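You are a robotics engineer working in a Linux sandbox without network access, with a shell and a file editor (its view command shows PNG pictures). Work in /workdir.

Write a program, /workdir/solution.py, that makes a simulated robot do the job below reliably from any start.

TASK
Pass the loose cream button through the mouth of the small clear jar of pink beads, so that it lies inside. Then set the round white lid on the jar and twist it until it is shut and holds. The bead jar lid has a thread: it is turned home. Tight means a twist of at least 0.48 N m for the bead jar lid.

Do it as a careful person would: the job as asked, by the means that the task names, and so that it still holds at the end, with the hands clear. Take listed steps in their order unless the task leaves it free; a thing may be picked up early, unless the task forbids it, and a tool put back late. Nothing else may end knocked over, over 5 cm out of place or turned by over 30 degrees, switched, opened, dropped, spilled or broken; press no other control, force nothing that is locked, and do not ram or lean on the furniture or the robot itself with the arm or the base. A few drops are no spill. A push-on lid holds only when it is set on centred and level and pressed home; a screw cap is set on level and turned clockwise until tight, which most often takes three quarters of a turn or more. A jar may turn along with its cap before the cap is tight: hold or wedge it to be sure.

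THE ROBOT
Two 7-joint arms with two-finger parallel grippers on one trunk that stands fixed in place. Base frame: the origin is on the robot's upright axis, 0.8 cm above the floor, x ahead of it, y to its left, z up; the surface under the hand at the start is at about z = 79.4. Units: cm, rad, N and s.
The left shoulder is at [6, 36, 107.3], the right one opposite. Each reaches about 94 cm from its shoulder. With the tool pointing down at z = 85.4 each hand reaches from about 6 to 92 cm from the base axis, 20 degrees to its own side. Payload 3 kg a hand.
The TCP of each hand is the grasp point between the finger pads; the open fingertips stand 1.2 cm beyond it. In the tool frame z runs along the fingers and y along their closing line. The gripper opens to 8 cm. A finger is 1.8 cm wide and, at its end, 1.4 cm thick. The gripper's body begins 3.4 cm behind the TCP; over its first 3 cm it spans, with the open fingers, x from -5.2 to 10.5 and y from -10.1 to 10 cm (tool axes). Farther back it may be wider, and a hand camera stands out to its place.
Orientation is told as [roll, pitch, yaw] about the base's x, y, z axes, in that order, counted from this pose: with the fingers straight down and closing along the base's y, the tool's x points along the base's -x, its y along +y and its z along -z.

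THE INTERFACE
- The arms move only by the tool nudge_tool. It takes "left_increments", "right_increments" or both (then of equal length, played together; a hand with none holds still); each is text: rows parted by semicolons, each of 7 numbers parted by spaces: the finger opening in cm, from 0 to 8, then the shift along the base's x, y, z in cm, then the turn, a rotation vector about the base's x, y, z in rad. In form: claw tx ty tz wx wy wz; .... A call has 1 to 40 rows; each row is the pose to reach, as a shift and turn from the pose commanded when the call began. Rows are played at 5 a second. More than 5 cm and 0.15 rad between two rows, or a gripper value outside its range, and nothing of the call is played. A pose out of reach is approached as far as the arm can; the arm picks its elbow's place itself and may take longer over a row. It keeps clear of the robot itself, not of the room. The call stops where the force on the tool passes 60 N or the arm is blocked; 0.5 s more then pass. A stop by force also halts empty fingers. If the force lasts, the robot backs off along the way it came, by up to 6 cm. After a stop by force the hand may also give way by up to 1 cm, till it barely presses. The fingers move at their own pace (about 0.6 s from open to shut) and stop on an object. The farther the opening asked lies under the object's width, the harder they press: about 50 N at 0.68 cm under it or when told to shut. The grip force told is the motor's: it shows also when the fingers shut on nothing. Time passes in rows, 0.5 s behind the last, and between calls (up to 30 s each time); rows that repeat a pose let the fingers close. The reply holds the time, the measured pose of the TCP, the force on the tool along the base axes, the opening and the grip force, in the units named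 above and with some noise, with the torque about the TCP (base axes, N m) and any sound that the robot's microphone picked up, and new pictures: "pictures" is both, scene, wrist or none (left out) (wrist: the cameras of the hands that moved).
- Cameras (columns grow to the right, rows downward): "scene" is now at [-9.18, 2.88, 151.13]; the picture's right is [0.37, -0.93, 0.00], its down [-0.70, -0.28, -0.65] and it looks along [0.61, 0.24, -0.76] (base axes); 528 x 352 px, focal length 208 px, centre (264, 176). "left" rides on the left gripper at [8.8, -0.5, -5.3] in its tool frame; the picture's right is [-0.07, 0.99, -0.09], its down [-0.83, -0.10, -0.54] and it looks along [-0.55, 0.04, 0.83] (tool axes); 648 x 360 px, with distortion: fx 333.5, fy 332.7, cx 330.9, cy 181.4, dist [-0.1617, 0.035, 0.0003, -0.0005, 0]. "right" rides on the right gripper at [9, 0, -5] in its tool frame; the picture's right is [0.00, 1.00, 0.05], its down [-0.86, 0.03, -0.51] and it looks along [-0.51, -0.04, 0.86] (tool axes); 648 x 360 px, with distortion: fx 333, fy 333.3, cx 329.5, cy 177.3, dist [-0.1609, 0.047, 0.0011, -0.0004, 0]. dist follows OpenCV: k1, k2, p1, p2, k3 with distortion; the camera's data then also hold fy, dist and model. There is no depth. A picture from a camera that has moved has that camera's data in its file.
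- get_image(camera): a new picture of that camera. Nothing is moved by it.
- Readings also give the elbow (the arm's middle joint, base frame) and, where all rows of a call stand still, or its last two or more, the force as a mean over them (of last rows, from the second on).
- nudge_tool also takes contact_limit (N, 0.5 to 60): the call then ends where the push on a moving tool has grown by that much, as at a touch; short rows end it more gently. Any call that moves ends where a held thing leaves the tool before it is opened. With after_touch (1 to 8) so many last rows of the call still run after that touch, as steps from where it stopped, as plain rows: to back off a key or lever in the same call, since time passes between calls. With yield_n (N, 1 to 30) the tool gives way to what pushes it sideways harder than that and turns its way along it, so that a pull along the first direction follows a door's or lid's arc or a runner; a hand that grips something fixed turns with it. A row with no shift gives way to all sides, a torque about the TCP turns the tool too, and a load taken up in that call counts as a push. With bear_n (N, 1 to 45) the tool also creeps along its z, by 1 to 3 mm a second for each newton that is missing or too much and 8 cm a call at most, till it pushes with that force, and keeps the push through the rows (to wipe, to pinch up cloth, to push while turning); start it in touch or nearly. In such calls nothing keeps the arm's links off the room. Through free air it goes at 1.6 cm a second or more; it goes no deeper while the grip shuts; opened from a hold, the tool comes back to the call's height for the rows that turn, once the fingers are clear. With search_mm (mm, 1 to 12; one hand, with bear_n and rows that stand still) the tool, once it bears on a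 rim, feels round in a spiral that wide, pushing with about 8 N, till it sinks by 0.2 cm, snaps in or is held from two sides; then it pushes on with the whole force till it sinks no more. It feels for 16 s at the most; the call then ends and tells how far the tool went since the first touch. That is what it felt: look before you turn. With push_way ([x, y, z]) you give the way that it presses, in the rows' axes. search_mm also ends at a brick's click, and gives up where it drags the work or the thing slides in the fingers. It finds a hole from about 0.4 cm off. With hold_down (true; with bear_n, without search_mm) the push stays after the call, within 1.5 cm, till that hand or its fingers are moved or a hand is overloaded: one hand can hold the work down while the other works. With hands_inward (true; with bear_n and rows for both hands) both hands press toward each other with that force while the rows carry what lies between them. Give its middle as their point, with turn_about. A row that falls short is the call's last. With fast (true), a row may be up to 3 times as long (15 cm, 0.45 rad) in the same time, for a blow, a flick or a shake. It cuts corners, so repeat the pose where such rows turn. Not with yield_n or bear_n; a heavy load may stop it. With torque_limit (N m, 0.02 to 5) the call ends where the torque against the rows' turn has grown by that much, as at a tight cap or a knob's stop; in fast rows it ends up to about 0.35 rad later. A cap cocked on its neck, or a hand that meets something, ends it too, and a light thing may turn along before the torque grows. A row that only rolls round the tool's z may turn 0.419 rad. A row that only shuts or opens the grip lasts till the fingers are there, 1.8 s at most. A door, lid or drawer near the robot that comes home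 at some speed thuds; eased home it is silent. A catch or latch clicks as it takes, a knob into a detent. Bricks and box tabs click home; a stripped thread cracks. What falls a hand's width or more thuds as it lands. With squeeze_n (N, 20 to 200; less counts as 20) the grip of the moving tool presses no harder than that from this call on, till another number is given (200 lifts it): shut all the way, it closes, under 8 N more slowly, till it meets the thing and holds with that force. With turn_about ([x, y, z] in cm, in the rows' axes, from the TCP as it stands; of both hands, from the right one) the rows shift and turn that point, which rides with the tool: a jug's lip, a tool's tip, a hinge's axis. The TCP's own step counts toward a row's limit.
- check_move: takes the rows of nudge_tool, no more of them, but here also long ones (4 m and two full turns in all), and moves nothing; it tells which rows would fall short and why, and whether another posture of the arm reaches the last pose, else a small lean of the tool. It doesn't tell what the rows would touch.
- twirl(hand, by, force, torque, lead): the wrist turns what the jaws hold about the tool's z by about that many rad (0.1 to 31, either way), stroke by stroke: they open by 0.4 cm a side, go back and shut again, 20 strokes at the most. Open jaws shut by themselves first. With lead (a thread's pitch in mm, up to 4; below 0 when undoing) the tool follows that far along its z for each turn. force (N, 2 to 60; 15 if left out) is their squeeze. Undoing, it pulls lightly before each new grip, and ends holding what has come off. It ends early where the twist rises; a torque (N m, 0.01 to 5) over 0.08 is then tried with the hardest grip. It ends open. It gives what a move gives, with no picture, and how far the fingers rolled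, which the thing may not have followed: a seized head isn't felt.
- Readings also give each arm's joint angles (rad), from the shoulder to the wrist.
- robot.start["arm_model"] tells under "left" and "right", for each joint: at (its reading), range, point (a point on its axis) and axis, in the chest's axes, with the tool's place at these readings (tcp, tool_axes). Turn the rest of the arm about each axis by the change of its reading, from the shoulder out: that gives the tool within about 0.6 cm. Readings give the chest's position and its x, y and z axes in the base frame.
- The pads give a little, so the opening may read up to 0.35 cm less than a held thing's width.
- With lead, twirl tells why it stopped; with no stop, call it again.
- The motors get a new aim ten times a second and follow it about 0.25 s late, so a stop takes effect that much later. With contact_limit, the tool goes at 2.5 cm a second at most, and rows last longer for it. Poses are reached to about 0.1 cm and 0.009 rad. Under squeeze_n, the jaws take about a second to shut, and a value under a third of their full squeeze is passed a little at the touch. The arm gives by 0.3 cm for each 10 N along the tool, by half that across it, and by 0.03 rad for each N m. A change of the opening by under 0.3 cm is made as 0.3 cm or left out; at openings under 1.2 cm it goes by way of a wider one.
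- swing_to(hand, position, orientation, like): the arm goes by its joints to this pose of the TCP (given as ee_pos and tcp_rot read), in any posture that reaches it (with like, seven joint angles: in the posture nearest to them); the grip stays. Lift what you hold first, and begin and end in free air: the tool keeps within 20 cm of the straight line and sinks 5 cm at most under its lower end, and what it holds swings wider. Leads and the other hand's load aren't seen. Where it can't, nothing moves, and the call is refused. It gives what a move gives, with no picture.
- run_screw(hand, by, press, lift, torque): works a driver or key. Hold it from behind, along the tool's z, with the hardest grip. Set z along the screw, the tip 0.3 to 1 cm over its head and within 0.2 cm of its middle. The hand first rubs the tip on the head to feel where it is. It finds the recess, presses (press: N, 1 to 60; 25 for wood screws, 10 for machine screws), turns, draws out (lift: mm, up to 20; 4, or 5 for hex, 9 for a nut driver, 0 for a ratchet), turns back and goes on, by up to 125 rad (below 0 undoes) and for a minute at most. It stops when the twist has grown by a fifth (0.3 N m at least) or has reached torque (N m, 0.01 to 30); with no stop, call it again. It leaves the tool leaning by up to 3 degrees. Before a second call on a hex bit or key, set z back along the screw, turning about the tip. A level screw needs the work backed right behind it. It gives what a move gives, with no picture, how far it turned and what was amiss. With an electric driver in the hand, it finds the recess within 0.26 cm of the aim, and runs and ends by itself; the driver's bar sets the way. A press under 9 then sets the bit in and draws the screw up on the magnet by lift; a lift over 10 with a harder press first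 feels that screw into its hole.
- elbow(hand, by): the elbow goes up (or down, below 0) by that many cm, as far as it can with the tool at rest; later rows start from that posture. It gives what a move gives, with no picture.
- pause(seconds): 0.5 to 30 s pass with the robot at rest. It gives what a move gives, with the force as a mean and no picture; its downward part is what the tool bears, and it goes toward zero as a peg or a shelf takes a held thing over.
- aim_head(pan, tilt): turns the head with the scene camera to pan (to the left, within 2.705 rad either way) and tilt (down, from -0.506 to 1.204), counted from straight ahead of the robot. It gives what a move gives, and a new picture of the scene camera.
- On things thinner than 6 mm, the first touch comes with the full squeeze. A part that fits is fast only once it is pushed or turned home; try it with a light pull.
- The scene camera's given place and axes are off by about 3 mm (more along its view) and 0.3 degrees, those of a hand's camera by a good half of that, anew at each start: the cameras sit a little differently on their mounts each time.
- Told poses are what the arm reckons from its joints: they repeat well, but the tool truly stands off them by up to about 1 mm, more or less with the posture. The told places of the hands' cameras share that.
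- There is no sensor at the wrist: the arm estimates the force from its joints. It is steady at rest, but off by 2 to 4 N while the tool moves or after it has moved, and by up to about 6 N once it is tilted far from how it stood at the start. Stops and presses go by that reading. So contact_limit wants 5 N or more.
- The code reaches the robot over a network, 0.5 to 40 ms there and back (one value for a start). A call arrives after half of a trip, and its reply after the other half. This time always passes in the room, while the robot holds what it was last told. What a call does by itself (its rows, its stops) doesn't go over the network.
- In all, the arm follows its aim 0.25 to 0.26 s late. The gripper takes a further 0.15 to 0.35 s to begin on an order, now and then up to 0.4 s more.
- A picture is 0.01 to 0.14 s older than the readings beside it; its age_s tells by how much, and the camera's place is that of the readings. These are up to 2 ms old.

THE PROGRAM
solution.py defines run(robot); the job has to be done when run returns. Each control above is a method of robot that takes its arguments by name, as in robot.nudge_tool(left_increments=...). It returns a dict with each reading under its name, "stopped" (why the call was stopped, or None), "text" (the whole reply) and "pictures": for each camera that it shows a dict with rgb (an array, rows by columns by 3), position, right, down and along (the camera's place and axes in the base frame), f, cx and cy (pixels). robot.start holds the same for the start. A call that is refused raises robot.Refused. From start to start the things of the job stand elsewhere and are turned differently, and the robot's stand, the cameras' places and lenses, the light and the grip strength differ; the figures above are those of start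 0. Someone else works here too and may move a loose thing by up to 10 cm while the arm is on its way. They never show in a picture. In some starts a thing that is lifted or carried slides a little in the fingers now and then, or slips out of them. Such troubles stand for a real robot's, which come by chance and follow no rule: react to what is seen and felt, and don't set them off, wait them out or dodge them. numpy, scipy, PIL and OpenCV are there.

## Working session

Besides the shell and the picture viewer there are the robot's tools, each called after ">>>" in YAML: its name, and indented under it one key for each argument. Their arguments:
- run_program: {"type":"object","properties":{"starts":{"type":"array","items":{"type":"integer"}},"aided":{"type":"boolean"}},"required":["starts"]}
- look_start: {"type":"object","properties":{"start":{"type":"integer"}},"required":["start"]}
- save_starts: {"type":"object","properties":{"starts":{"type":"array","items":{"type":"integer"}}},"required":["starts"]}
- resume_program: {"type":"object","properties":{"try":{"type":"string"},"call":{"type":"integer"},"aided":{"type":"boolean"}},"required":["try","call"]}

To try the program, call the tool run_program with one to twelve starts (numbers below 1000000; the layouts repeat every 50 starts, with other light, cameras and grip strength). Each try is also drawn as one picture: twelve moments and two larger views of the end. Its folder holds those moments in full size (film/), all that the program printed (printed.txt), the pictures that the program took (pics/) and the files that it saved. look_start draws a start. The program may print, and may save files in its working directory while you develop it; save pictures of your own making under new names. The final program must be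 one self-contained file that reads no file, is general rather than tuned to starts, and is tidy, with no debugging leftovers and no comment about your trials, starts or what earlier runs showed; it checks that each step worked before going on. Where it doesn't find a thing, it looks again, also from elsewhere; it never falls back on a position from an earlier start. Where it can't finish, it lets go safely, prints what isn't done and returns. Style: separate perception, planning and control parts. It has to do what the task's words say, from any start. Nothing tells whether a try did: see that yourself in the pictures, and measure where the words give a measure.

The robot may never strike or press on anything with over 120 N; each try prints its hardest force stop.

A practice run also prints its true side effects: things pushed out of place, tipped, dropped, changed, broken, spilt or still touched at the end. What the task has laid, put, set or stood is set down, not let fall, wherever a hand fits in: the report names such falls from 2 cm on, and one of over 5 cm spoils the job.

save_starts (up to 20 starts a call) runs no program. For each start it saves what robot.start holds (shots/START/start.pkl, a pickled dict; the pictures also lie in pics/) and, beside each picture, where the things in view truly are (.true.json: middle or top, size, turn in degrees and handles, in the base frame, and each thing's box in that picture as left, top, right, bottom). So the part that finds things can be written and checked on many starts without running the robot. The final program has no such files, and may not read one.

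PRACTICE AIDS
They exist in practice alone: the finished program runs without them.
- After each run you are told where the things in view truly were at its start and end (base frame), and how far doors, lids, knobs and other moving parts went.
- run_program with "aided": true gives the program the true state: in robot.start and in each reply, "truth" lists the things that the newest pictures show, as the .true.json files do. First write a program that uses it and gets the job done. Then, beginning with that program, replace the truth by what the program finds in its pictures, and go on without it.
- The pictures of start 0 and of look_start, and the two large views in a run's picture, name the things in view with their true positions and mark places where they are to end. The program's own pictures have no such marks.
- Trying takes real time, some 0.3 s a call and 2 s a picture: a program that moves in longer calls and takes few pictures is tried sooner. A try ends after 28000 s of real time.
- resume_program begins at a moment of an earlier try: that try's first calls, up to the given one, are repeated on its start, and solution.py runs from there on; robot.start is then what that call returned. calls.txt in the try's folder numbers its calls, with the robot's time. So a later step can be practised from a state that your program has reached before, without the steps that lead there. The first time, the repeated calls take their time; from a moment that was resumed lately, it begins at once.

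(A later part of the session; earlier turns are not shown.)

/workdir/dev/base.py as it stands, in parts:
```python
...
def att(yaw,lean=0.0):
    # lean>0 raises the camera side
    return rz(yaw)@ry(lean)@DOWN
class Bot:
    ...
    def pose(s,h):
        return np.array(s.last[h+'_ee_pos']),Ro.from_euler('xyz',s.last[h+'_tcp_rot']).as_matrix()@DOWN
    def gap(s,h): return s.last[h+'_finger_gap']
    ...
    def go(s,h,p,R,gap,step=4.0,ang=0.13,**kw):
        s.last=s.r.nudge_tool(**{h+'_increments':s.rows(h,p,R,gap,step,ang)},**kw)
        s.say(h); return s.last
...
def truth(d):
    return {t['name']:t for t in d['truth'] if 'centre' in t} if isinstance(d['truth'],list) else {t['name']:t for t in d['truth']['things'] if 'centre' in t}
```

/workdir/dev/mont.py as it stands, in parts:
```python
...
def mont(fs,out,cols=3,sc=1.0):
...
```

```bash
cd /workdir
cat dev/base.py > solution.py; cat >> solution.py <<'E'
def run(robot):
    b=Bot(robot); b.say=lambda h:(print(h,b.last['stopped']) if b.last['stopped'] else None)
    T=truth(robot.start); rec=[]; H=np.pi/2
    mount={}
    for h in ['left','right']:
        p,R=b.pose(h); c=robot.start['pictures'][h]
        mount[h]=(R.T@(c['position']-p),R.T@c['along'])
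    def campose(h,c,yaw,tilt):
        m,a=mount[h]; R=att(yaw,np.arctan2(-a[0],a[2])-tilt)
        return np.array(c)-R@m,R
    def snap(h,tag):
        r=robot.get_image(camera=h); t=truth(r); T.update(t)
        rec.append(dict(tag=tag,hand=h,pic=r['pictures'][h],pose=b.pose(h),gap=b.gap(h),truth=dict(T)))
    for h in ['left','right']:
        p,_=b.pose(h); b.go(h,[p[0],p[1],max(p[2],112)],None,8)
    for x,tilt,yl,yr in [(30,0.35,42,-42),(30,0.35,15,-15),(48,0.2,2,-48),(48,0.2,30,-24)]:
        for h,y in [('right',yr),('left',yl)] if yr<-30 else [('left',yl),('right',yr)]:
            b.go(h,*campose(h,[x,y,122],0,tilt),8)
        robot.pause(seconds=0.5)
        for h in ['left','right']: snap(h,'survey')
    J=np.array(T['bead jar']['centre']); L=np.array(T['bead jar lid']['centre']); B=np.array(T['button']['centre'])
    z0,zt=T['bead jar']['foot_top_z']
    b.go('right',[35,-48,z0+32],att(0),8)
    b.go('left',[B[0],B[1],z0+20],att(0),4)
    b.go('left',[B[0],B[1],z0+13],att(0),4); snap('left','button')
    b.go('left',[B[0],B[1],z0+20],att(0),4)
    b.go('left',[35,48,z0+32],att(0),8)
    b.go('right',[L[0],L[1],z0+20],att(0),8)
    b.go('right',[L[0],L[1],z0+13],att(0),8); snap('right','lid')
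    J=np.array(T['bead jar']['centre'])
    b.go('right',[J[0],J[1],z0+14],att(0),8); snap('right','jar')
    J=np.array(T['bead jar']['centre'])
    az=np.arctan2(J[1]+36,J[0]-6)
    for yaw in [az-H,az+H]:
        b.go('right',[J[0],J[1],z0+14],att(az),8)
        b.go('right',[J[0],J[1],z0+13],att(yaw),8); snap('right','jar')
        b.go('right',*campose('right',[J[0],J[1],z0+19],yaw,0.2),8);robot.pause(seconds=0.5); snap('right','nadir')
    pickle.dump(rec,open('rec.pkl','wb'))
E
```

```text
(no output)
```

>>> run_program:
  starts: [2,4,7,13]
  aided: true

```text
start 2: the program ran to its end; ended at 59 s after 45 calls; force stops 0; side effects: none; picture: runs/009_start2/film.png
truly, at the start (base frame, cm): button middle [65.8, 27.2, 82.2], turned 150.0 degrees; bead jar top [66.7, 5.7, 82.4], turned -29.0 degrees; bead jar middle [66.7, 5.7, 85.5], turned -29.0 degrees; tumbler middle [53.6, 21.9, 86.6], turned -18.0 degrees; bead jar lid middle [59.8, -15.4, 82.6], turned -113.0 degrees
truly, at the end (base frame, cm): button middle [65.8, 27.2, 82.2], turned 150.0 degrees; bead jar top [66.7, 5.7, 82.4], turned -29.0 degrees; bead jar middle [66.7, 5.7, 85.5], turned -29.0 degrees; tumbler middle [53.6, 21.9, 86.6], turned -18.0 degrees; grid paper pad middle [87.7, 10.1, 82.4], turned -85.0 degrees; bead jar lid middle [59.8, -15.4, 82.6], turned -113.0 degrees; craft mat middle [97.5, 8.7, 82.1], turned -85.0 degrees; tea stamp case lid middle [94.9, 25.6, 84.0], turned to -0.0 degrees (shut 0.0, open 90.0); month stamp case spine middle [96.8, 0.9, 83.5], turned to -0.0 degrees (shut 0.0, open 90.0); tea stamp case sleeve middle [94.8, 26.1, 84.2], turned to -0.0 degrees (shut 0.0, open 5.0); tea stamp case middle [94.9, 26.0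, 83.0], turned -85.0 degrees; month stamp case middle [101.2, 6.8, 83.9], turned 54.0 degrees; cardstock liner middle [101.0, 6.5, 82.8], turned -126.0 degrees; month stamp case lid middle [101.4, 7.1, 82.9], turned to -0.0 degrees (shut 0.0, open 90.0); tea stamp case spine middle [94.3, 33.3, 83.5], turned to -0.0 degrees (shut 0.0, open 90.0)
truly, parts that move: red ink pad lid turns from 0 (shut) to 118 (open) degrees: -0 at the start, -0 to -0 on the way, -0 at the end; stamp positioner lid turns from 0 (shut) to 174 (open) degrees: -0 at the start, -0 to -0 on the way, -0 at the end; tea stamp case sleeve turns from 0 (shut) to 5 (open) degrees: -0 at the start, -0 to -0 on the way, -0 at the end; tea stamp case lid turns from 0 (shut) to 90 (open) degrees: -0 at the start, -0 to -0 on the way, -0 at the end; tea stamp case spine turns from 0 (shut) to 90 (open) degrees: -0 at the start, -0 to -0 on the way, -0 at the end; garden stamp case spine turns from 0 (shut) to 90 (open) degrees: 90 at the start, 90 to 90 on the way, 90 at the end; month stamp case spine turns from 0 (shut) to 90 (open) degrees: -0 at the start, -0 to -0 on the way, -0 at the end; month stamp case lid turns from 0 (shut) to 90 (open) degrees: -0 at the start, -0 to -0 on the way, -0 at the end

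start 4: the program ran to its end; ended at 57 s after 45 calls; force stops 0; side effects: none; picture: runs/009_start4/film.png
truly, at the start (base frame, cm): button middle [48.4, -22.2, 81.5], turned 174.0 degrees; bead jar top [42.4, -18.5, 81.7], turned 55.0 degrees; bead jar middle [42.4, -18.5, 84.8], turned 55.0 degrees; bead jar lid middle [35.0, -52.6, 81.9], turned -100.0 degrees; tumbler middle [63.4, -18.8, 86.0], turned 55.0 degrees
truly, at the end (base frame, cm): button middle [48.4, -22.2, 81.5], turned 174.0 degrees; bead jar top [42.4, -18.5, 81.7], turned 55.0 degrees; bead jar middle [42.4, -18.5, 84.8], turned 55.0 degrees; tumbler middle [63.4, -18.8, 86.0], turned 55.0 degrees; bead jar lid middle [35.0, -52.6, 81.9], turned -100.0 degrees
truly, parts that move: month stamp case spine turns from 0 (shut) to 90 (open) degrees: -0 at the start, -0 to -0 on the way, -0 at the end; month stamp case lid turns from 0 (shut) to 90 (open) degrees: -0 at the start, -0 to -0 on the way, -0 at the end; tea stamp case lid turns from 0 (shut) to 90 (open) degrees: -0 at the start, -0 to -0 on the way, -0 at the end; tea stamp case sleeve turns from 0 (shut) to 5 (open) degrees: -0 at the start, -0 to -0 on the way, -0 at the end; month stamp case sleeve turns from 0 (shut) to 5 (open) degrees: 0 at the start, 0 to 0 on the way, 0 at the end; stamp positioner lid turns from 0 (shut) to 174 (open) degrees: -0 at the start, -0 to -0 on the way, -0 at the end

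start 7: the program ran to its end; ended at 62 s after 45 calls; force stops 0; side effects: none; picture: runs/009_start7/film.png
truly, at the start (base frame, cm): bead jar top [60.9, 15.3, 72.8], turned -38.0 degrees; bead jar middle [60.9, 15.3, 75.6], turned -38.0 degrees; tumbler middle [49.4, 33.0, 76.9], turned -170.0 degrees; bead jar lid middle [59.0, -19.3, 73.0], turned -126.0 degrees; garden stamp case middle [76.8, 36.4, 73.0], turned -88.0 degrees; garden stamp case spine middle [76.5, 43.7, 72.7], turned to 90.0 degrees (shut 0.0, open 90.0); garden stamp case sleeve middle [76.3, 51.0, 72.7], turned to -0.0 degrees (shut 0.0, open 5.0); garden stamp case lid middle [76.3, 51.5, 72.9], turned to 90.0 degrees (shut 0.0, open 90.0); desk mat middle [88.1, 43.8, 72.5], turned -90.0 degrees; tea stamp case spine middle [88.7, 18.7, 73.7], turned to -0.0 degrees (shut 0.0, open 90.0); round greeting stamp middle [75.6, -43.2, 73.1], turned 90.0 degrees; grid paper pad middle [81.3, -1.6, 72.8], turned -90.0 degrees; stamp positioner lid middle [75.2, -44.6, 73.5], turned to -0.0 degrees (shut 0.0, open 174.0); month stamp case spine middle [88.9, -10.5, 73.7], turned to -0.0 degrees (shut 0.0, open 90.0); stamp positioner middle [76.0, -44.6, 73.0], turned -90.0 degrees; moth stamp middle [93.3, 37.7, 72.8], turned -92.0 degrees
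truly, at the end (base frame, cm): button middle [43.7, 17.3, 72.6], turned -45.0 degrees; bead jar top [60.9, 15.3, 72.8], turned -38.0 degrees; bead jar middle [60.9, 15.3, 75.6], turned -38.0 degrees; tumbler middle [49.4, 33.0, 76.9], turned -170.0 degrees; garden stamp case middle [76.8, 36.4, 73.0], turned -88.0 degrees; garden stamp case spine middle [76.5, 43.7, 72.7], turned to 90.0 degrees (shut 0.0, open 90.0); tea stamp case sleeve middle [88.8, 12.3, 74.4], turned to -0.0 degrees (shut 0.0, open 5.0); grid paper pad middle [81.3, -1.6, 72.8], turned -90.0 degrees; garden stamp case sleeve middle [76.3, 51.0, 72.7], turned to -0.0 degrees (shut 0.0, open 5.0); garden stamp case lid middle [76.3, 51.5, 72.9], turned to 90.0 degrees (shut 0.0, open 90.0); bead jar lid middle [59.0, -19.3, 73.0], turned -126.0 degrees; desk mat middle [88.1, 43.8, 72.5], turned -90.0 degrees; craft mat middle [90.0, -3.6, 72.5], turned -90.0 degrees
truly, parts that move: garden stamp case spine turns from 0 (shut) to 90 (open) degrees: 90 at the start, 90 to 90 on the way, 90 at the end; garden stamp case sleeve turns from 0 (shut) to 5 (open) degrees: -0 at the start, -0 to -0 on the way, -0 at the end; garden stamp case lid turns from 0 (shut) to 90 (open) degrees: 90 at the start, 90 to 90 on the way, 90 at the end; tea stamp case spine turns from 0 (shut) to 90 (open) degrees: -0 at the start, -0 to -0 on the way, -0 at the end; stamp positioner lid turns from 0 (shut) to 174 (open) degrees: -0 at the start, -0 to -0 on the way, -0 at the end; month stamp case spine turns from 0 (shut) to 90 (open) degrees: -0 at the start, -0 to -0 on the way, -0 at the end; red ink pad lid turns from 0 (shut) to 118 (open) degrees: -0 at the start, -0 to -0 on the way, -0 at the end; tea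 stamp case sleeve turns from 0 (shut) to 5 (open) degrees: -0 at the start, -0 to -0 on the way, -0 at the end

start 13: the program ran to its end; ended at 56 s after 45 calls; force stops 0; side effects: none; picture: runs/009_start13/film.png
truly, at the start (base frame, cm): button middle [46.1, -7.2, 81.8], turned 114.0 degrees; bead jar top [62.3, 0.2, 82.0], turned -89.0 degrees; bead jar middle [62.3, 0.2, 85.1], turned -89.0 degrees; tumbler middle [54.8, -27.9, 86.9], turned -56.0 degrees; bead jar lid middle [52.3, -16.4, 82.2], turned -112.0 degrees; grid paper pad middle [80.8, 10.7, 82.0], turned -84.0 degrees; tea stamp case sleeve middle [87.5, 26.9, 83.8], turned to -0.0 degrees (shut 0.0, open 5.0); tea stamp case lid middle [87.6, 26.4, 83.5], turned to -0.0 degrees (shut 0.0, open 90.0); tea stamp case middle [87.5, 26.8, 82.6], turned -84.0 degrees; tea stamp case spine middle [86.7, 34.0, 83.0], turned to -0.0 degrees (shut 0.0, open 90.0)
truly, at the end (base frame, cm): button middle [46.1, -7.2, 81.8], turned 114.0 degrees; bead jar top [62.3, 0.2, 82.0], turned -89.0 degrees; bead jar middle [62.3, 0.2, 85.1], turned -89.0 degrees; bead jar lid middle [52.3, -16.4, 82.2], turned -112.0 degrees; grid paper pad middle [80.8, 10.7, 82.0], turned -84.0 degrees; month stamp case spine middle [90.1, 1.8, 83.0], turned to -0.0 degrees (shut 0.0, open 90.0); tumbler middle [54.8, -27.9, 86.9], turned -56.0 degrees; craft mat middle [90.6, 9.6, 81.7], turned -84.0 degrees; month stamp case middle [94.3, 7.8, 83.4], turned 55.0 degrees; tea stamp case lid middle [87.6, 26.4, 83.5], turned to -0.0 degrees (shut 0.0, open 90.0); tea stamp case sleeve middle [87.5, 26.9, 83.8], turned to -0.0 degrees (shut 0.0, open 5.0); month stamp case lid middle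 [94.5, 8.1, 82.5], turned to -0.0 degrees (shut 0.0, open 90.0); tea stamp case middle [87.5, 26.8, 82.6], turned -84.0 degrees; tea stamp case spine middle [86.7, 34.0, 83.0], turned to -0.0 degrees (shut 0.0, open 90.0)
truly, parts that move: tea stamp case sleeve turns from 0 (shut) to 5 (open) degrees: -0 at the start, -0 to -0 on the way, -0 at the end; tea stamp case lid turns from 0 (shut) to 90 (open) degrees: -0 at the start, -0 to -0 on the way, -0 at the end; tea stamp case spine turns from 0 (shut) to 90 (open) degrees: -0 at the start, -0 to -0 on the way, -0 at the end; red ink pad lid turns from 0 (shut) to 118 (open) degrees: -0 at the start, -0 to -0 on the way, -0 at the end; stamp positioner lid turns from 0 (shut) to 174 (open) degrees: -0 at the start, -0 to -0 on the way, -0 at the end; blue ink pad lid turns from 0 (shut) to 118 (open) degrees: -0 at the start, -0 to -0 on the way, -0 at the end; month stamp case spine turns from 0 (shut) to 90 (open) degrees: -0 at the start, -0 to -0 on the way, -0 at the end; month stamp case lid turns from 0 (shut) to 90 (open) degrees: -0 at the start, -0 to -0 on the way, -0 at the end
```

```bash
cd /workdir; cat runs/009_*/printed.txt | cut -c1-300; cat > dev/show.py <<'E'
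import sys,pickle,cv2,numpy as np
sys.path.insert(0,'dev'); from mont import mont
rec=pickle.load(open(sys.argv[1]+'/rec.pkl','rb'))
g=lambda im:(255*(im[...,::-1]/255.)**0.7).astype(np.uint8)
mont([g(r['pic']['rgb']) for r in rec],'view/a.png',3,1)
E
python dev/show.py runs/009_start7
```

```text
(no output)
```

View /workdir/view/a.png

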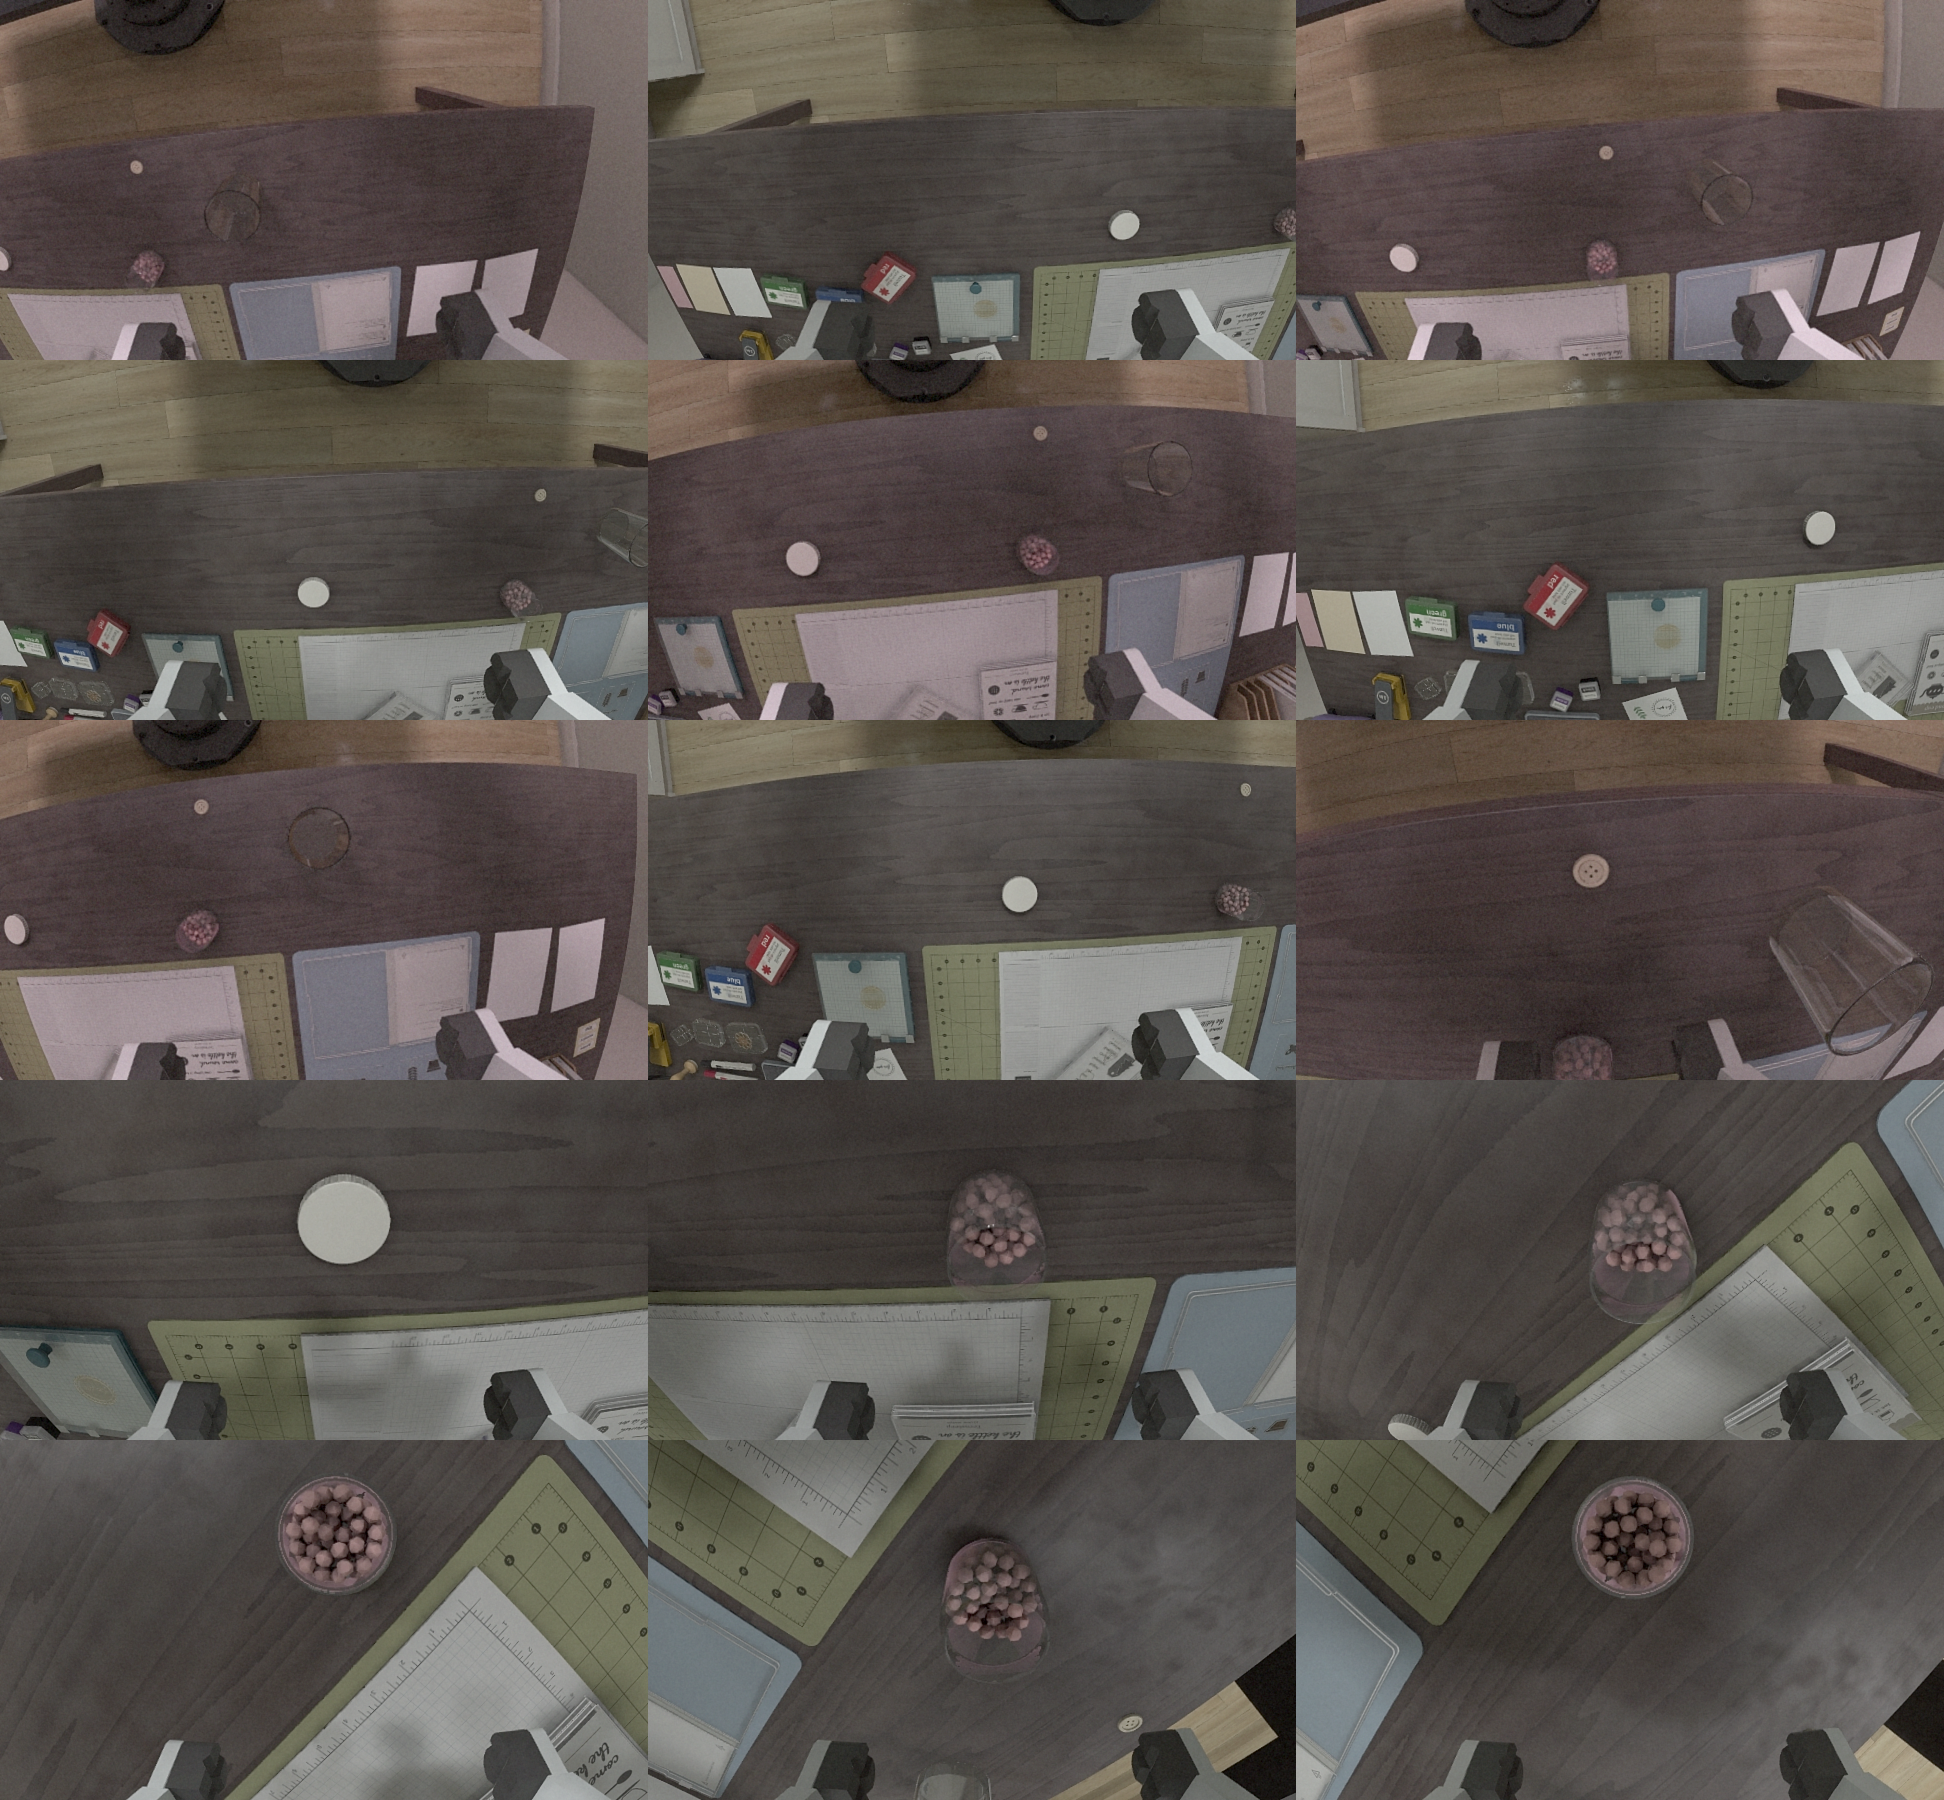

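>>> run_program:
  starts: [1,3,5,6,9,17,18,30]
  aided: true

```text
start 1: the program ran to its end; ended at 57 s after 45 calls; force stops 0; side effects: none; picture: runs/010_start1/film.png
truly, at the start (base frame, cm): button middle [62.2, -3.3, 71.1], turned 158.0 degrees; bead jar top [62.2, -8.4, 71.3], turned 126.0 degrees; bead jar middle [62.2, -8.4, 74.0], turned 126.0 degrees; bead jar lid middle [58.7, -20.1, 71.4], turned -87.0 degrees; stamp positioner lid middle [70.8, -43.4, 72.0], turned to -0.0 degrees (shut 0.0, open 174.0); round greeting stamp middle [71.3, -42.1, 71.6], turned 84.0 degrees; stamp positioner middle [71.6, -43.5, 71.4], turned -96.0 degrees; garden stamp case middle [80.3, 33.9, 71.4], turned -94.0 degrees; grid paper pad middle [80.9, -2.9, 71.3], turned -96.0 degrees; tea stamp case sleeve middle [89.4, 9.7, 72.8], turned to -0.0 degrees (shut 0.0, open 5.0); tea stamp case lid middle [89.3, 9.2, 72.6], turned to -0.0 degrees (shut 0.0, open 90.0); red ink pad lid middle [66.3, -57.6, 72.3], turned to -0.0 degrees (shut 0.0, open 118.0); tea stamp case spine middle [90.0, 15.8, 72.1], turned to -0.0 degrees (shut 0.0, open 90.0); tea stamp case middle [89.4, 9.6, 71.8], turned -96.0 degrees; red ink pad middle [66.4, -57.6, 71.5], turned -87.0 degrees
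truly, at the end (base frame, cm): button middle [62.2, -3.3, 71.1], turned 158.0 degrees; bead jar top [62.2, -8.4, 71.3], turned 126.0 degrees; bead jar middle [62.2, -8.4, 74.0], turned 126.0 degrees; bead jar lid middle [58.7, -20.1, 71.4], turned -87.0 degrees; grid paper pad middle [80.9, -2.9, 71.3], turned -96.0 degrees; December stamp middle [85.5, -4.4, 71.9], turned -137.0 degrees; November stamp middle [86.4, -5.3, 71.9], turned -137.0 degrees; sailboat stamp middle [87.0, -5.8, 72.4], turned 43.0 degrees; month stamp case spine middle [87.3, -12.1, 72.1], turned to -0.0 degrees (shut 0.0, open 90.0); craft mat middle [89.0, -5.6, 71.0], turned -96.0 degrees; tea stamp case lid middle [89.3, 9.2, 72.6], turned to -0.0 degrees (shut 0.0, open 90.0); tea stamp case sleeve middle [89.4, 9.7, 72.8], turned to -0.0 degrees (shut 0.0, open 5.0); tea stamp case middle [89.4, 9.6, 71.8], turned -96.0 degrees; season stamp sheet middle [91.7, -7.9, 72.5], turned 43.0 degrees; month stamp case middle [91.8, -7.8, 72.5], turned 43.0 degrees; month stamp sheet middle [91.7, -7.9, 71.7], turned -137.0 degrees
truly, parts that move: stamp positioner lid turns from 0 (shut) to 174 (open) degrees: -0 at the start, -0 to -0 on the way, -0 at the end; tea stamp case sleeve turns from 0 (shut) to 5 (open) degrees: -0 at the start, -0 to -0 on the way, -0 at the end; tea stamp case lid turns from 0 (shut) to 90 (open) degrees: -0 at the start, -0 to -0 on the way, -0 at the end; red ink pad lid turns from 0 (shut) to 118 (open) degrees: -0 at the start, -0 to -0 on the way, -0 at the end; tea stamp case spine turns from 0 (shut) to 90 (open) degrees: -0 at the start, -0 to -0 on the way, -0 at the end; month stamp case spine turns from 0 (shut) to 90 (open) degrees: -0 at the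 start, -0 to -0 on the way, -0 at the end; month stamp case sleeve turns from 0 (shut) to 5 (open) degrees: 0 at the start, 0 to 0 on the way, 0 at the end; month stamp case lid turns from 0 (shut) to 90 (open) degrees: -0 at the start, -0 to -0 on the way, -0 at the end

start 3: the program ran to its end; ended at 57 s after 45 calls; force stops 0; side effects: none; picture: runs/010_start3/film.png
truly, at the start (base frame, cm): button middle [27.7, 22.0, 80.5], turned 26.0 degrees; bead jar top [27.2, -2.5, 80.8], turned -83.0 degrees; bead jar middle [27.2, -2.5, 83.8], turned -83.0 degrees; bead jar lid middle [39.6, -27.5, 81.0], turned -123.0 degrees; garden stamp case middle [65.8, 33.2, 80.9], turned -94.0 degrees; tea stamp case spine middle [76.8, 12.7, 81.8], turned to -0.0 degrees (shut 0.0, open 90.0); tea stamp case sleeve middle [76.1, 5.7, 82.5], turned to -0.0 degrees (shut 0.0, open 5.0); tea stamp case lid middle [76.1, 5.2, 82.3], turned to -0.0 degrees (shut 0.0, open 90.0); tea stamp case middle [76.1, 5.6, 81.4], turned -96.0 degrees; garden stamp case spine middle [66.4, 41.2, 80.7], turned to 90.0 degrees (shut 0.0, open 90.0); grid paper pad middle [66.5, -8.4, 80.8], turned -96.0 degrees; month stamp case spine middle [73.7, -18.8, 81.8], turned to -0.0 degrees (shut 0.0, open 90.0); moth stamp middle [83.8, 32.8, 80.7], turned -98.0 degrees; December stamp middle [71.7, -10.1, 81.5], turned -137.0 degrees; round greeting stamp middle [55.7, -52.7, 81.1], turned 84.0 degrees; sailboat stamp middle [73.4, -11.8, 82.1], turned 43.0 degrees
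truly, at the end (base frame, cm): button middle [27.7, 22.0, 80.5], turned 26.0 degrees; bead jar top [27.2, -2.5, 80.8], turned -83.0 degrees; bead jar middle [27.2, -2.5, 83.8], turned -83.0 degrees; tumbler middle [43.7, 44.5, 85.5], turned 115.0 degrees; bead jar lid middle [39.6, -27.5, 81.0], turned -123.0 degrees; garden stamp case lid middle [67.0, 49.6, 80.8], turned to 90.0 degrees (shut 0.0, open 90.0)
truly, parts that move: tea stamp case spine turns from 0 (shut) to 90 (open) degrees: -0 at the start, -0 to -0 on the way, -0 at the end; tea stamp case sleeve turns from 0 (shut) to 5 (open) degrees: -0 at the start, -0 to -0 on the way, -0 at the end; tea stamp case lid turns from 0 (shut) to 90 (open) degrees: -0 at the start, -0 to -0 on the way, -0 at the end; garden stamp case spine turns from 0 (shut) to 90 (open) degrees: 90 at the start, 90 to 90 on the way, 90 at the end; month stamp case spine turns from 0 (shut) to 90 (open) degrees: -0 at the start, -0 to -0 on the way, -0 at the end; stamp positioner lid turns from 0 (shut) to 174 (open) degrees: -0 at the start, -0 to -0 on the way, -0 at the end; red ink pad lid turns from 0 (shut) to 118 (open) degrees: -0 at the start, -0 to -0 on the way, -0 at the end; garden stamp case sleeve turns from 0 (shut) to 5 (open) degrees: -0 at the start, -0 to -0 on the way, -0 at the end

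start 5: the program ran to its end; ended at 59 s after 45 calls; force stops 0; side effects: none; picture: runs/010_start5/film.png
truly, at the start (base frame, cm): button middle [54.4, -5.5, 81.5], turned -23.0 degrees; bead jar top [46.7, -10.3, 81.8], turned -97.0 degrees; bead jar middle [46.7, -10.3, 84.8], turned -97.0 degrees; bead jar lid middle [50.2, -23.5, 82.0], turned -52.0 degrees; tumbler middle [57.0, 14.0, 86.1], turned 17.0 degrees; stamp positioner lid middle [68.0, -49.6, 82.6], turned to -0.0 degrees (shut 0.0, open 174.0); round greeting stamp middle [68.5, -48.1, 82.1], turned 85.0 degrees; stamp positioner middle [68.8, -49.7, 81.9], turned -95.0 degrees
truly, at the end (base frame, cm): button middle [54.4, -5.5, 81.5], turned -23.0 degrees; bead jar top [46.7, -10.3, 81.8], turned -97.0 degrees; bead jar middle [46.7, -10.3, 84.8], turned -97.0 degrees; bead jar lid middle [50.2, -23.5, 82.0], turned -52.0 degrees; tumbler middle [57.0, 14.0, 86.1], turned 17.0 degrees; grid paper pad middle [79.3, -3.5, 81.8], turned -95.0 degrees; December stamp middle [84.6, -5.1, 82.5], turned -136.0 degrees; November stamp middle [85.5, -6.2, 82.5], turned -136.0 degrees; sailboat stamp middle [86.3, -6.8, 83.1], turned 44.0 degrees; month stamp case spine middle [86.6, -13.9, 82.8], turned to -0.0 degrees (shut 0.0, open 90.0)
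truly, parts that move: stamp positioner lid turns from 0 (shut) to 174 (open) degrees: -0 at the start, -0 to -0 on the way, -0 at the end; red ink pad lid turns from 0 (shut) to 118 (open) degrees: -0 at the start, -0 to -0 on the way, -0 at the end; blue ink pad lid turns from 0 (shut) to 118 (open) degrees: -0 at the start, -0 to -0 on the way, -0 at the end; garden stamp case spine turns from 0 (shut) to 90 (open) degrees: 90 at the start, 90 to 90 on the way, 90 at the end; month stamp case spine turns from 0 (shut) to 90 (open) degrees: -0 at the start, -0 to -0 on the way, -0 at the end; tea stamp case lid turns from 0 (shut) to 90 (open) degrees: -0 at the start, -0 to -0 on the way, -0 at the end; month stamp case lid turns from 0 (shut) to 90 (open) degrees: -0 at the start, -0 to -0 on the way, -0 at the end

start 6: the program ran to its end; ended at 57 s after 45 calls; force stops 0; side effects: none; picture: runs/010_start6/film.png
truly, at the start (base frame, cm): button middle [50.6, -6.0, 79.9], turned 55.0 degrees; bead jar top [51.5, -0.1, 80.1], turned 58.0 degrees; bead jar middle [51.5, -0.1, 83.1], turned 58.0 degrees; tumbler middle [62.4, -24.9, 84.7], turned 102.0 degrees; bead jar lid middle [53.6, -15.9, 80.3], turned -90.0 degrees; stamp positioner lid middle [80.5, -44.7, 80.9], turned to -0.0 degrees (shut 0.0, open 174.0); round greeting stamp middle [80.9, -43.1, 80.4], turned 91.0 degrees; stamp positioner middle [81.4, -44.7, 80.3], turned -89.0 degrees; garden stamp case middle [80.4, 43.3, 80.3], turned -87.0 degrees; grid paper pad middle [86.2, 2.1, 80.1], turned -89.0 degrees; red ink pad lid middle [77.4, -61.3, 81.3], turned to -0.0 degrees (shut 0.0, open 118.0); red ink pad middle [77.5, -61.3, 80.4], turned -80.0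 degrees; tea stamp case sleeve middle [94.0, 17.3, 81.8], turned to -0.0 degrees (shut 0.0, open 5.0); tea stamp case lid middle [94.0, 16.8, 81.6], turned to -0.0 degrees (shut 0.0, open 90.0); tea stamp case spine middle [93.8, 24.3, 81.1], turned to -0.0 degrees (shut 0.0, open 90.0)
truly, at the end (base frame, cm): button middle [50.6, -6.0, 79.9], turned 55.0 degrees; bead jar top [51.5, -0.1, 80.1], turned 58.0 degrees; bead jar middle [51.5, -0.1, 83.1], turned 58.0 degrees; bead jar lid middle [53.6, -15.9, 80.3], turned -90.0 degrees; tumbler middle [62.4, -24.9, 84.7], turned 102.0 degrees; grid paper pad middle [86.2, 2.1, 80.1], turned -89.0 degrees
truly, parts that move: stamp positioner lid turns from 0 (shut) to 174 (open) degrees: -0 at the start, -0 to -0 on the way, -0 at the end; red ink pad lid turns from 0 (shut) to 118 (open) degrees: -0 at the start, -0 to -0 on the way, -0 at the end; tea stamp case sleeve turns from 0 (shut) to 5 (open) degrees: -0 at the start, -0 to -0 on the way, -0 at the end; tea stamp case lid turns from 0 (shut) to 90 (open) degrees: -0 at the start, -0 to -0 on the way, -0 at the end; tea stamp case spine turns from 0 (shut) to 90 (open) degrees: -0 at the start, -0 to -0 on the way, -0 at the end; month stamp case spine turns from 0 (shut) to 90 (open) degrees: -0 at the start, -0 to -0 on the way, -0 at the end; month stamp case lid turns from 0 (shut) to 90 (open) degrees: -0 at the start, -0 to -0 on the way, -0 at the end

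start 9: the program ran to its end; ended at 58 s after 45 calls; force stops 0; side effects: none; picture: runs/010_start9/film.png
truly, at the start (base frame, cm): button middle [59.7, 35.4, 70.0], turned -92.0 degrees; bead jar top [53.9, 1.4, 70.3], turned -145.0 degrees; bead jar middle [53.9, 1.4, 72.9], turned -145.0 degrees; bead jar lid middle [53.4, -11.4, 70.4], turned -86.0 degrees; garden stamp case middle [72.1, 41.7, 70.4], turned -83.0 degrees; garden stamp case spine middle [71.2, 48.7, 70.2], turned to 90.0 degrees (shut 0.0, open 90.0); tumbler middle [49.0, 53.0, 74.5], turned -179.0 degrees; round greeting stamp middle [78.0, -34.6, 70.6], turned 96.0 degrees; stamp positioner lid middle [77.8, -36.0, 70.9], turned to -0.0 degrees (shut 0.0, open 174.0); tea stamp case spine middle [85.1, 25.8, 71.1], turned to -0.0 degrees (shut 0.0, open 90.0); stamp positioner middle [78.5, -36.0, 70.4], turned -84.0 degrees; tea stamp case sleeve middle [85.7, 19.6, 71.8], turned to -0.0 degrees (shut 0.0, open 5.0); tea stamp case lid middle [85.8, 19.2, 71.6], turned to -0.0 degrees (shut 0.0, open 90.0); tea stamp case middle [85.7, 19.5, 70.8], turned -84.0 degrees; garden stamp case sleeve middle [70.3, 55.6, 70.1], turned to -0.0 degrees (shut 0.0, open 5.0); garden stamp case lid middle [70.3, 56.1, 70.3], turned to 90.0 degrees (shut 0.0, open 90.0)
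truly, at the end (base frame, cm): button middle [59.7, 35.4, 70.0], turned -92.0 degrees; bead jar top [53.9, 1.4, 70.3], turned -145.0 degrees; bead jar middle [53.9, 1.4, 72.9], turned -145.0 degrees; bead jar lid middle [53.4, -11.4, 70.4], turned -86.0 degrees; grid paper pad middle [79.8, 5.7, 70.3], turned -84.0 degrees; tumbler middle [49.0, 53.0, 74.5], turned -179.0 degrees; December stamp middle [84.6, 5.1, 70.9], turned -125.0 degrees; November stamp middle [85.6, 4.4, 70.9], turned -125.0 degrees; sailboat stamp middle [86.4, 4.0, 71.4], turned 55.0 degrees; tea stamp case lid middle [85.8, 19.2, 71.6], turned to -0.0 degrees (shut 0.0, open 90.0); tea stamp case sleeve middle [85.7, 19.6, 71.8], turned to -0.0 degrees (shut 0.0, open 5.0); tea stamp case middle [85.7, 19.5, 70.8], turned -84.0 degrees; craft mat middle [88.3, 4.6, 70.0], turned -84.0 degrees; month stamp case spine middle [87.9, -2.1, 71.1], turned to -0.0 degrees (shut 0.0, open 90.0); gift tag stamp middle [88.9, 7.0, 70.9], turned -125.0 degrees; tea stamp case spine middle [85.1, 25.8, 71.1], turned to -0.0 degrees (shut 0.0, open 90.0)
truly, parts that move: garden stamp case spine turns from 0 (shut) to 90 (open) degrees: 90 at the start, 90 to 90 on the way, 90 at the end; stamp positioner lid turns from 0 (shut) to 174 (open) degrees: -0 at the start, -0 to -0 on the way, -0 at the end; tea stamp case spine turns from 0 (shut) to 90 (open) degrees: -0 at the start, -0 to -0 on the way, -0 at the end; tea stamp case sleeve turns from 0 (shut) to 5 (open) degrees: -0 at the start, -0 to -0 on the way, -0 at the end; tea stamp case lid turns from 0 (shut) to 90 (open) degrees: -0 at the start, -0 to -0 on the way, -0 at the end; garden stamp case sleeve turns from 0 (shut) to 5 (open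) degrees: -0 at the start, -0 to -0 on the way, -0 at the end; garden stamp case lid turns from 0 (shut) to 90 (open) degrees: 90 at the start, 90 to 90 on the way, 90 at the end; month stamp case spine turns from 0 (shut) to 90 (open) degrees: -0 at the start, -0 to -0 on the way, -0 at the end

start 17: the program ran to its end; ended at 56 s after 45 calls; force stops 0; side effects: none; picture: runs/010_start17/film.png
truly, at the start (base frame, cm): button middle [39.3, 17.8, 80.9], turned 96.0 degrees; bead jar top [44.2, -16.5, 81.1], turned 110.0 degrees; bead jar middle [44.2, -16.5, 84.2], turned 110.0 degrees; bead jar lid middle [50.5, -9.0, 81.3], turned -111.0 degrees; tumbler middle [53.0, 31.7, 85.7], turned -99.0 degrees; grid paper pad middle [80.1, 5.5, 81.1], turned -86.0 degrees; tea stamp case sleeve middle [87.2, 21.1, 82.9], turned to -0.0 degrees (shut 0.0, open 5.0); tea stamp case lid middle [87.2, 20.6, 82.6], turned to -0.0 degrees (shut 0.0, open 90.0); tea stamp case middle [87.2, 21.0, 81.7], turned -86.0 degrees; round greeting stamp middle [77.1, -39.9, 81.5], turned 94.0 degrees; stamp positioner lid middle [76.9, -41.5, 81.9], turned to -0.0 degrees (shut 0.0, open 174.0); gift tag stamp middle [90.5, 6.8, 81.8], turned -127.0 degrees; stamp positioner middle [77.7, -41.5, 81.3], turned -86.0 degrees; tea stamp case spine middle [86.6, 28.1, 82.1], turned to -0.0 degrees (shut 0.0, open 90.0); craft mat middle [89.7, 4.1, 80.8], turned -86.0 degrees; month stamp case spine middle [89.1, -3.5, 82.1], turned to -0.0 degrees (shut 0.0, open 90.0)
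truly, at the end (base frame, cm): button middle [39.3, 17.8, 80.9], turned 96.0 degrees; bead jar top [44.2, -16.5, 81.1], turned 110.0 degrees; bead jar middle [44.2, -16.5, 84.2], turned 110.0 degrees; bead jar lid middle [50.5, -9.0, 81.3], turned -111.0 degrees; tumbler middle [53.0, 31.7, 85.7], turned -99.0 degrees; grid paper pad middle [80.1, 5.5, 81.1], turned -86.0 degrees
truly, parts that move: tea stamp case sleeve turns from 0 (shut) to 5 (open) degrees: -0 at the start, -0 to -0 on the way, -0 at the end; tea stamp case lid turns from 0 (shut) to 90 (open) degrees: -0 at the start, -0 to -0 on the way, -0 at the end; stamp positioner lid turns from 0 (shut) to 174 (open) degrees: -0 at the start, -0 to -0 on the way, -0 at the end; tea stamp case spine turns from 0 (shut) to 90 (open) degrees: -0 at the start, -0 to -0 on the way, -0 at the end; month stamp case spine turns from 0 (shut) to 90 (open) degrees: -0 at the start, -0 to -0 on the way, -0 at the end; red ink pad lid turns from 0 (shut) to 118 (open) degrees: -0 at the start, -0 to -0 on the way, -0 at the end; blue ink pad lid turns from 0 (shut) to 118 (open) degrees: -0 at the start, -0 to -0 on the way, -0 at the end; garden stamp case spine turns from 0 (shut) to 90 (open) degrees: 90 at the start, 90 to 90 on the way, 90 at the end

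start 18: the program ran to its end; ended at 57 s after 45 calls; force stops 0; side effects: none; picture: runs/010_start18/film.png
truly, at the start (base frame, cm): button middle [54.5, 32.2, 71.8], turned 86.0 degrees; bead jar top [48.5, 16.5, 72.0], turned -168.0 degrees; bead jar middle [48.5, 16.5, 74.7], turned -168.0 degrees; bead jar lid middle [58.3, -14.7, 72.2], turned -49.0 degrees; tumbler middle [50.7, 47.2, 76.2], turned 28.0 degrees; grid paper pad middle [84.6, 4.1, 72.0], turned -90.0 degrees; round greeting stamp middle [78.6, -36.6, 72.3], turned 90.0 degrees
truly, at the end (base frame, cm): button middle [54.5, 32.2, 71.8], turned 86.0 degrees; bead jar top [48.5, 16.5, 72.0], turned -168.0 degrees; bead jar middle [48.5, 16.5, 74.7], turned -168.0 degrees; tumbler middle [50.7, 47.2, 76.2], turned 28.0 degrees; bead jar lid middle [58.3, -14.7, 72.2], turned -49.0 degrees; garden stamp case middle [80.5, 41.4, 72.1], turned -89.0 degrees
truly, parts that move: red ink pad lid turns from 0 (shut) to 118 (open) degrees: -0 at the start, -0 to -0 on the way, -0 at the end; garden stamp case spine turns from 0 (shut) to 90 (open) degrees: 90 at the start, 90 to 90 on the way, 90 at the end; garden stamp case sleeve turns from 0 (shut) to 5 (open) degrees: -0 at the start, -0 to -0 on the way, -0 at the end; garden stamp case lid turns from 0 (shut) to 90 (open) degrees: 90 at the start, 90 to 90 on the way, 90 at the end; tea stamp case spine turns from 0 (shut) to 90 (open) degrees: -0 at the start, -0 to -0 on the way, -0 at the end; tea stamp case sleeve turns from 0 (shut) to 5 (open) degrees: -0 at the start, -0 to -0 on the way, -0 at the end; tea stamp case lid turns from 0 (shut) to 90 (open) degrees: -0 at the start, -0 to -0 on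 the way, -0 at the end; stamp positioner lid turns from 0 (shut) to 174 (open) degrees: -0 at the start, -0 to -0 on the way, -0 at the end

start 30: the program ran to its end; ended at 51 s after 45 calls; force stops 0; side effects: none; picture: runs/010_start30/film.png
truly, at the start (base frame, cm): button middle [56.9, 16.9, 82.6], turned -148.0 degrees; bead jar top [64.6, 26.5, 82.8], turned 47.0 degrees; bead jar middle [64.6, 26.5, 86.0], turned 47.0 degrees; bead jar lid middle [55.8, -10.7, 83.1], turned -141.0 degrees; tumbler middle [51.5, 36.5, 87.7], turned -42.0 degrees; grid paper pad middle [88.4, 6.3, 82.8], turned -91.0 degrees; round greeting stamp middle [80.7, -41.8, 83.2], turned 83.0 degrees; stamp positioner lid middle [80.0, -43.4, 83.6], turned to -0.0 degrees (shut 0.0, open 174.0); month stamp case spine middle [96.6, -3.8, 83.9], turned to -0.0 degrees (shut 0.0, open 90.0); stamp positioner middle [80.9, -43.5, 83.0], turned -97.0 degrees; sailboat stamp middle [95.7, 3.4, 84.2], turned 48.0 degrees
truly, at the end (base frame, cm): button middle [56.9, 16.9, 82.6], turned -148.0 degrees; bead jar top [64.6, 26.5, 82.8], turned 47.0 degrees; bead jar middle [64.6, 26.5, 86.0], turned 47.0 degrees; tumbler middle [51.5, 36.5, 87.7], turned -42.0 degrees; grid paper pad middle [88.4, 6.3, 82.8], turned -91.0 degrees; tea stamp case sleeve middle [97.0, 21.5, 84.6], turned to -0.0 degrees (shut 0.0, open 5.0); tea stamp case lid middle [97.0, 21.0, 84.4], turned to -0.0 degrees (shut 0.0, open 90.0); tea stamp case middle [97.0, 21.4, 83.5], turned -91.0 degrees; tea stamp case spine middle [97.1, 28.7, 83.9], turned to -0.0 degrees (shut 0.0, open 90.0); garden stamp case middle [84.2, 48.7, 83.0], turned -89.0 degrees; gift tag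 stamp middle [99.0, 6.6, 83.6], turned -132.0 degrees; craft mat middle [98.0, 3.9, 82.5], turned -91.0 degrees; garden stamp case spine middle [84.2, 56.9, 82.8], turned to 90.0 degrees (shut 0.0, open 90.0); season stamp sheet middle [101.4, 1.5, 84.3], turned 48.0 degrees; month stamp case middle [101.5, 1.6, 84.3], turned 48.0 degrees; month stamp sheet middle [101.3, 1.4, 83.4], turned -132.0 degrees
truly, parts that move: stamp positioner lid turns from 0 (shut) to 174 (open) degrees: -0 at the start, -0 to -0 on the way, -0 at the end; month stamp case spine turns from 0 (shut) to 90 (open) degrees: -0 at the start, -0 to -0 on the way, -0 at the end; red ink pad lid turns from 0 (shut) to 118 (open) degrees: -0 at the start, -0 to -0 on the way, -0 at the end; blue ink pad lid turns from 0 (shut) to 118 (open) degrees: -0 at the start, -0 to -0 on the way, -0 at the end; tea stamp case sleeve turns from 0 (shut) to 5 (open) degrees: -0 at the start, -0 to -0 on the way, -0 at the end; tea stamp case lid turns from 0 (shut) to 90 (open) degrees: -0 at the start, -0 to -0 on the way, -0 at the end; tea stamp case spine turns from 0 (shut) to 90 (open) degrees: -0 at the start, -0 to -0 on the way, -0 at the end; garden stamp case spine turns from 0 (shut) to 90 (open) degrees: 90 at the start, 90 to 90 on the way, 90 at the end
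```

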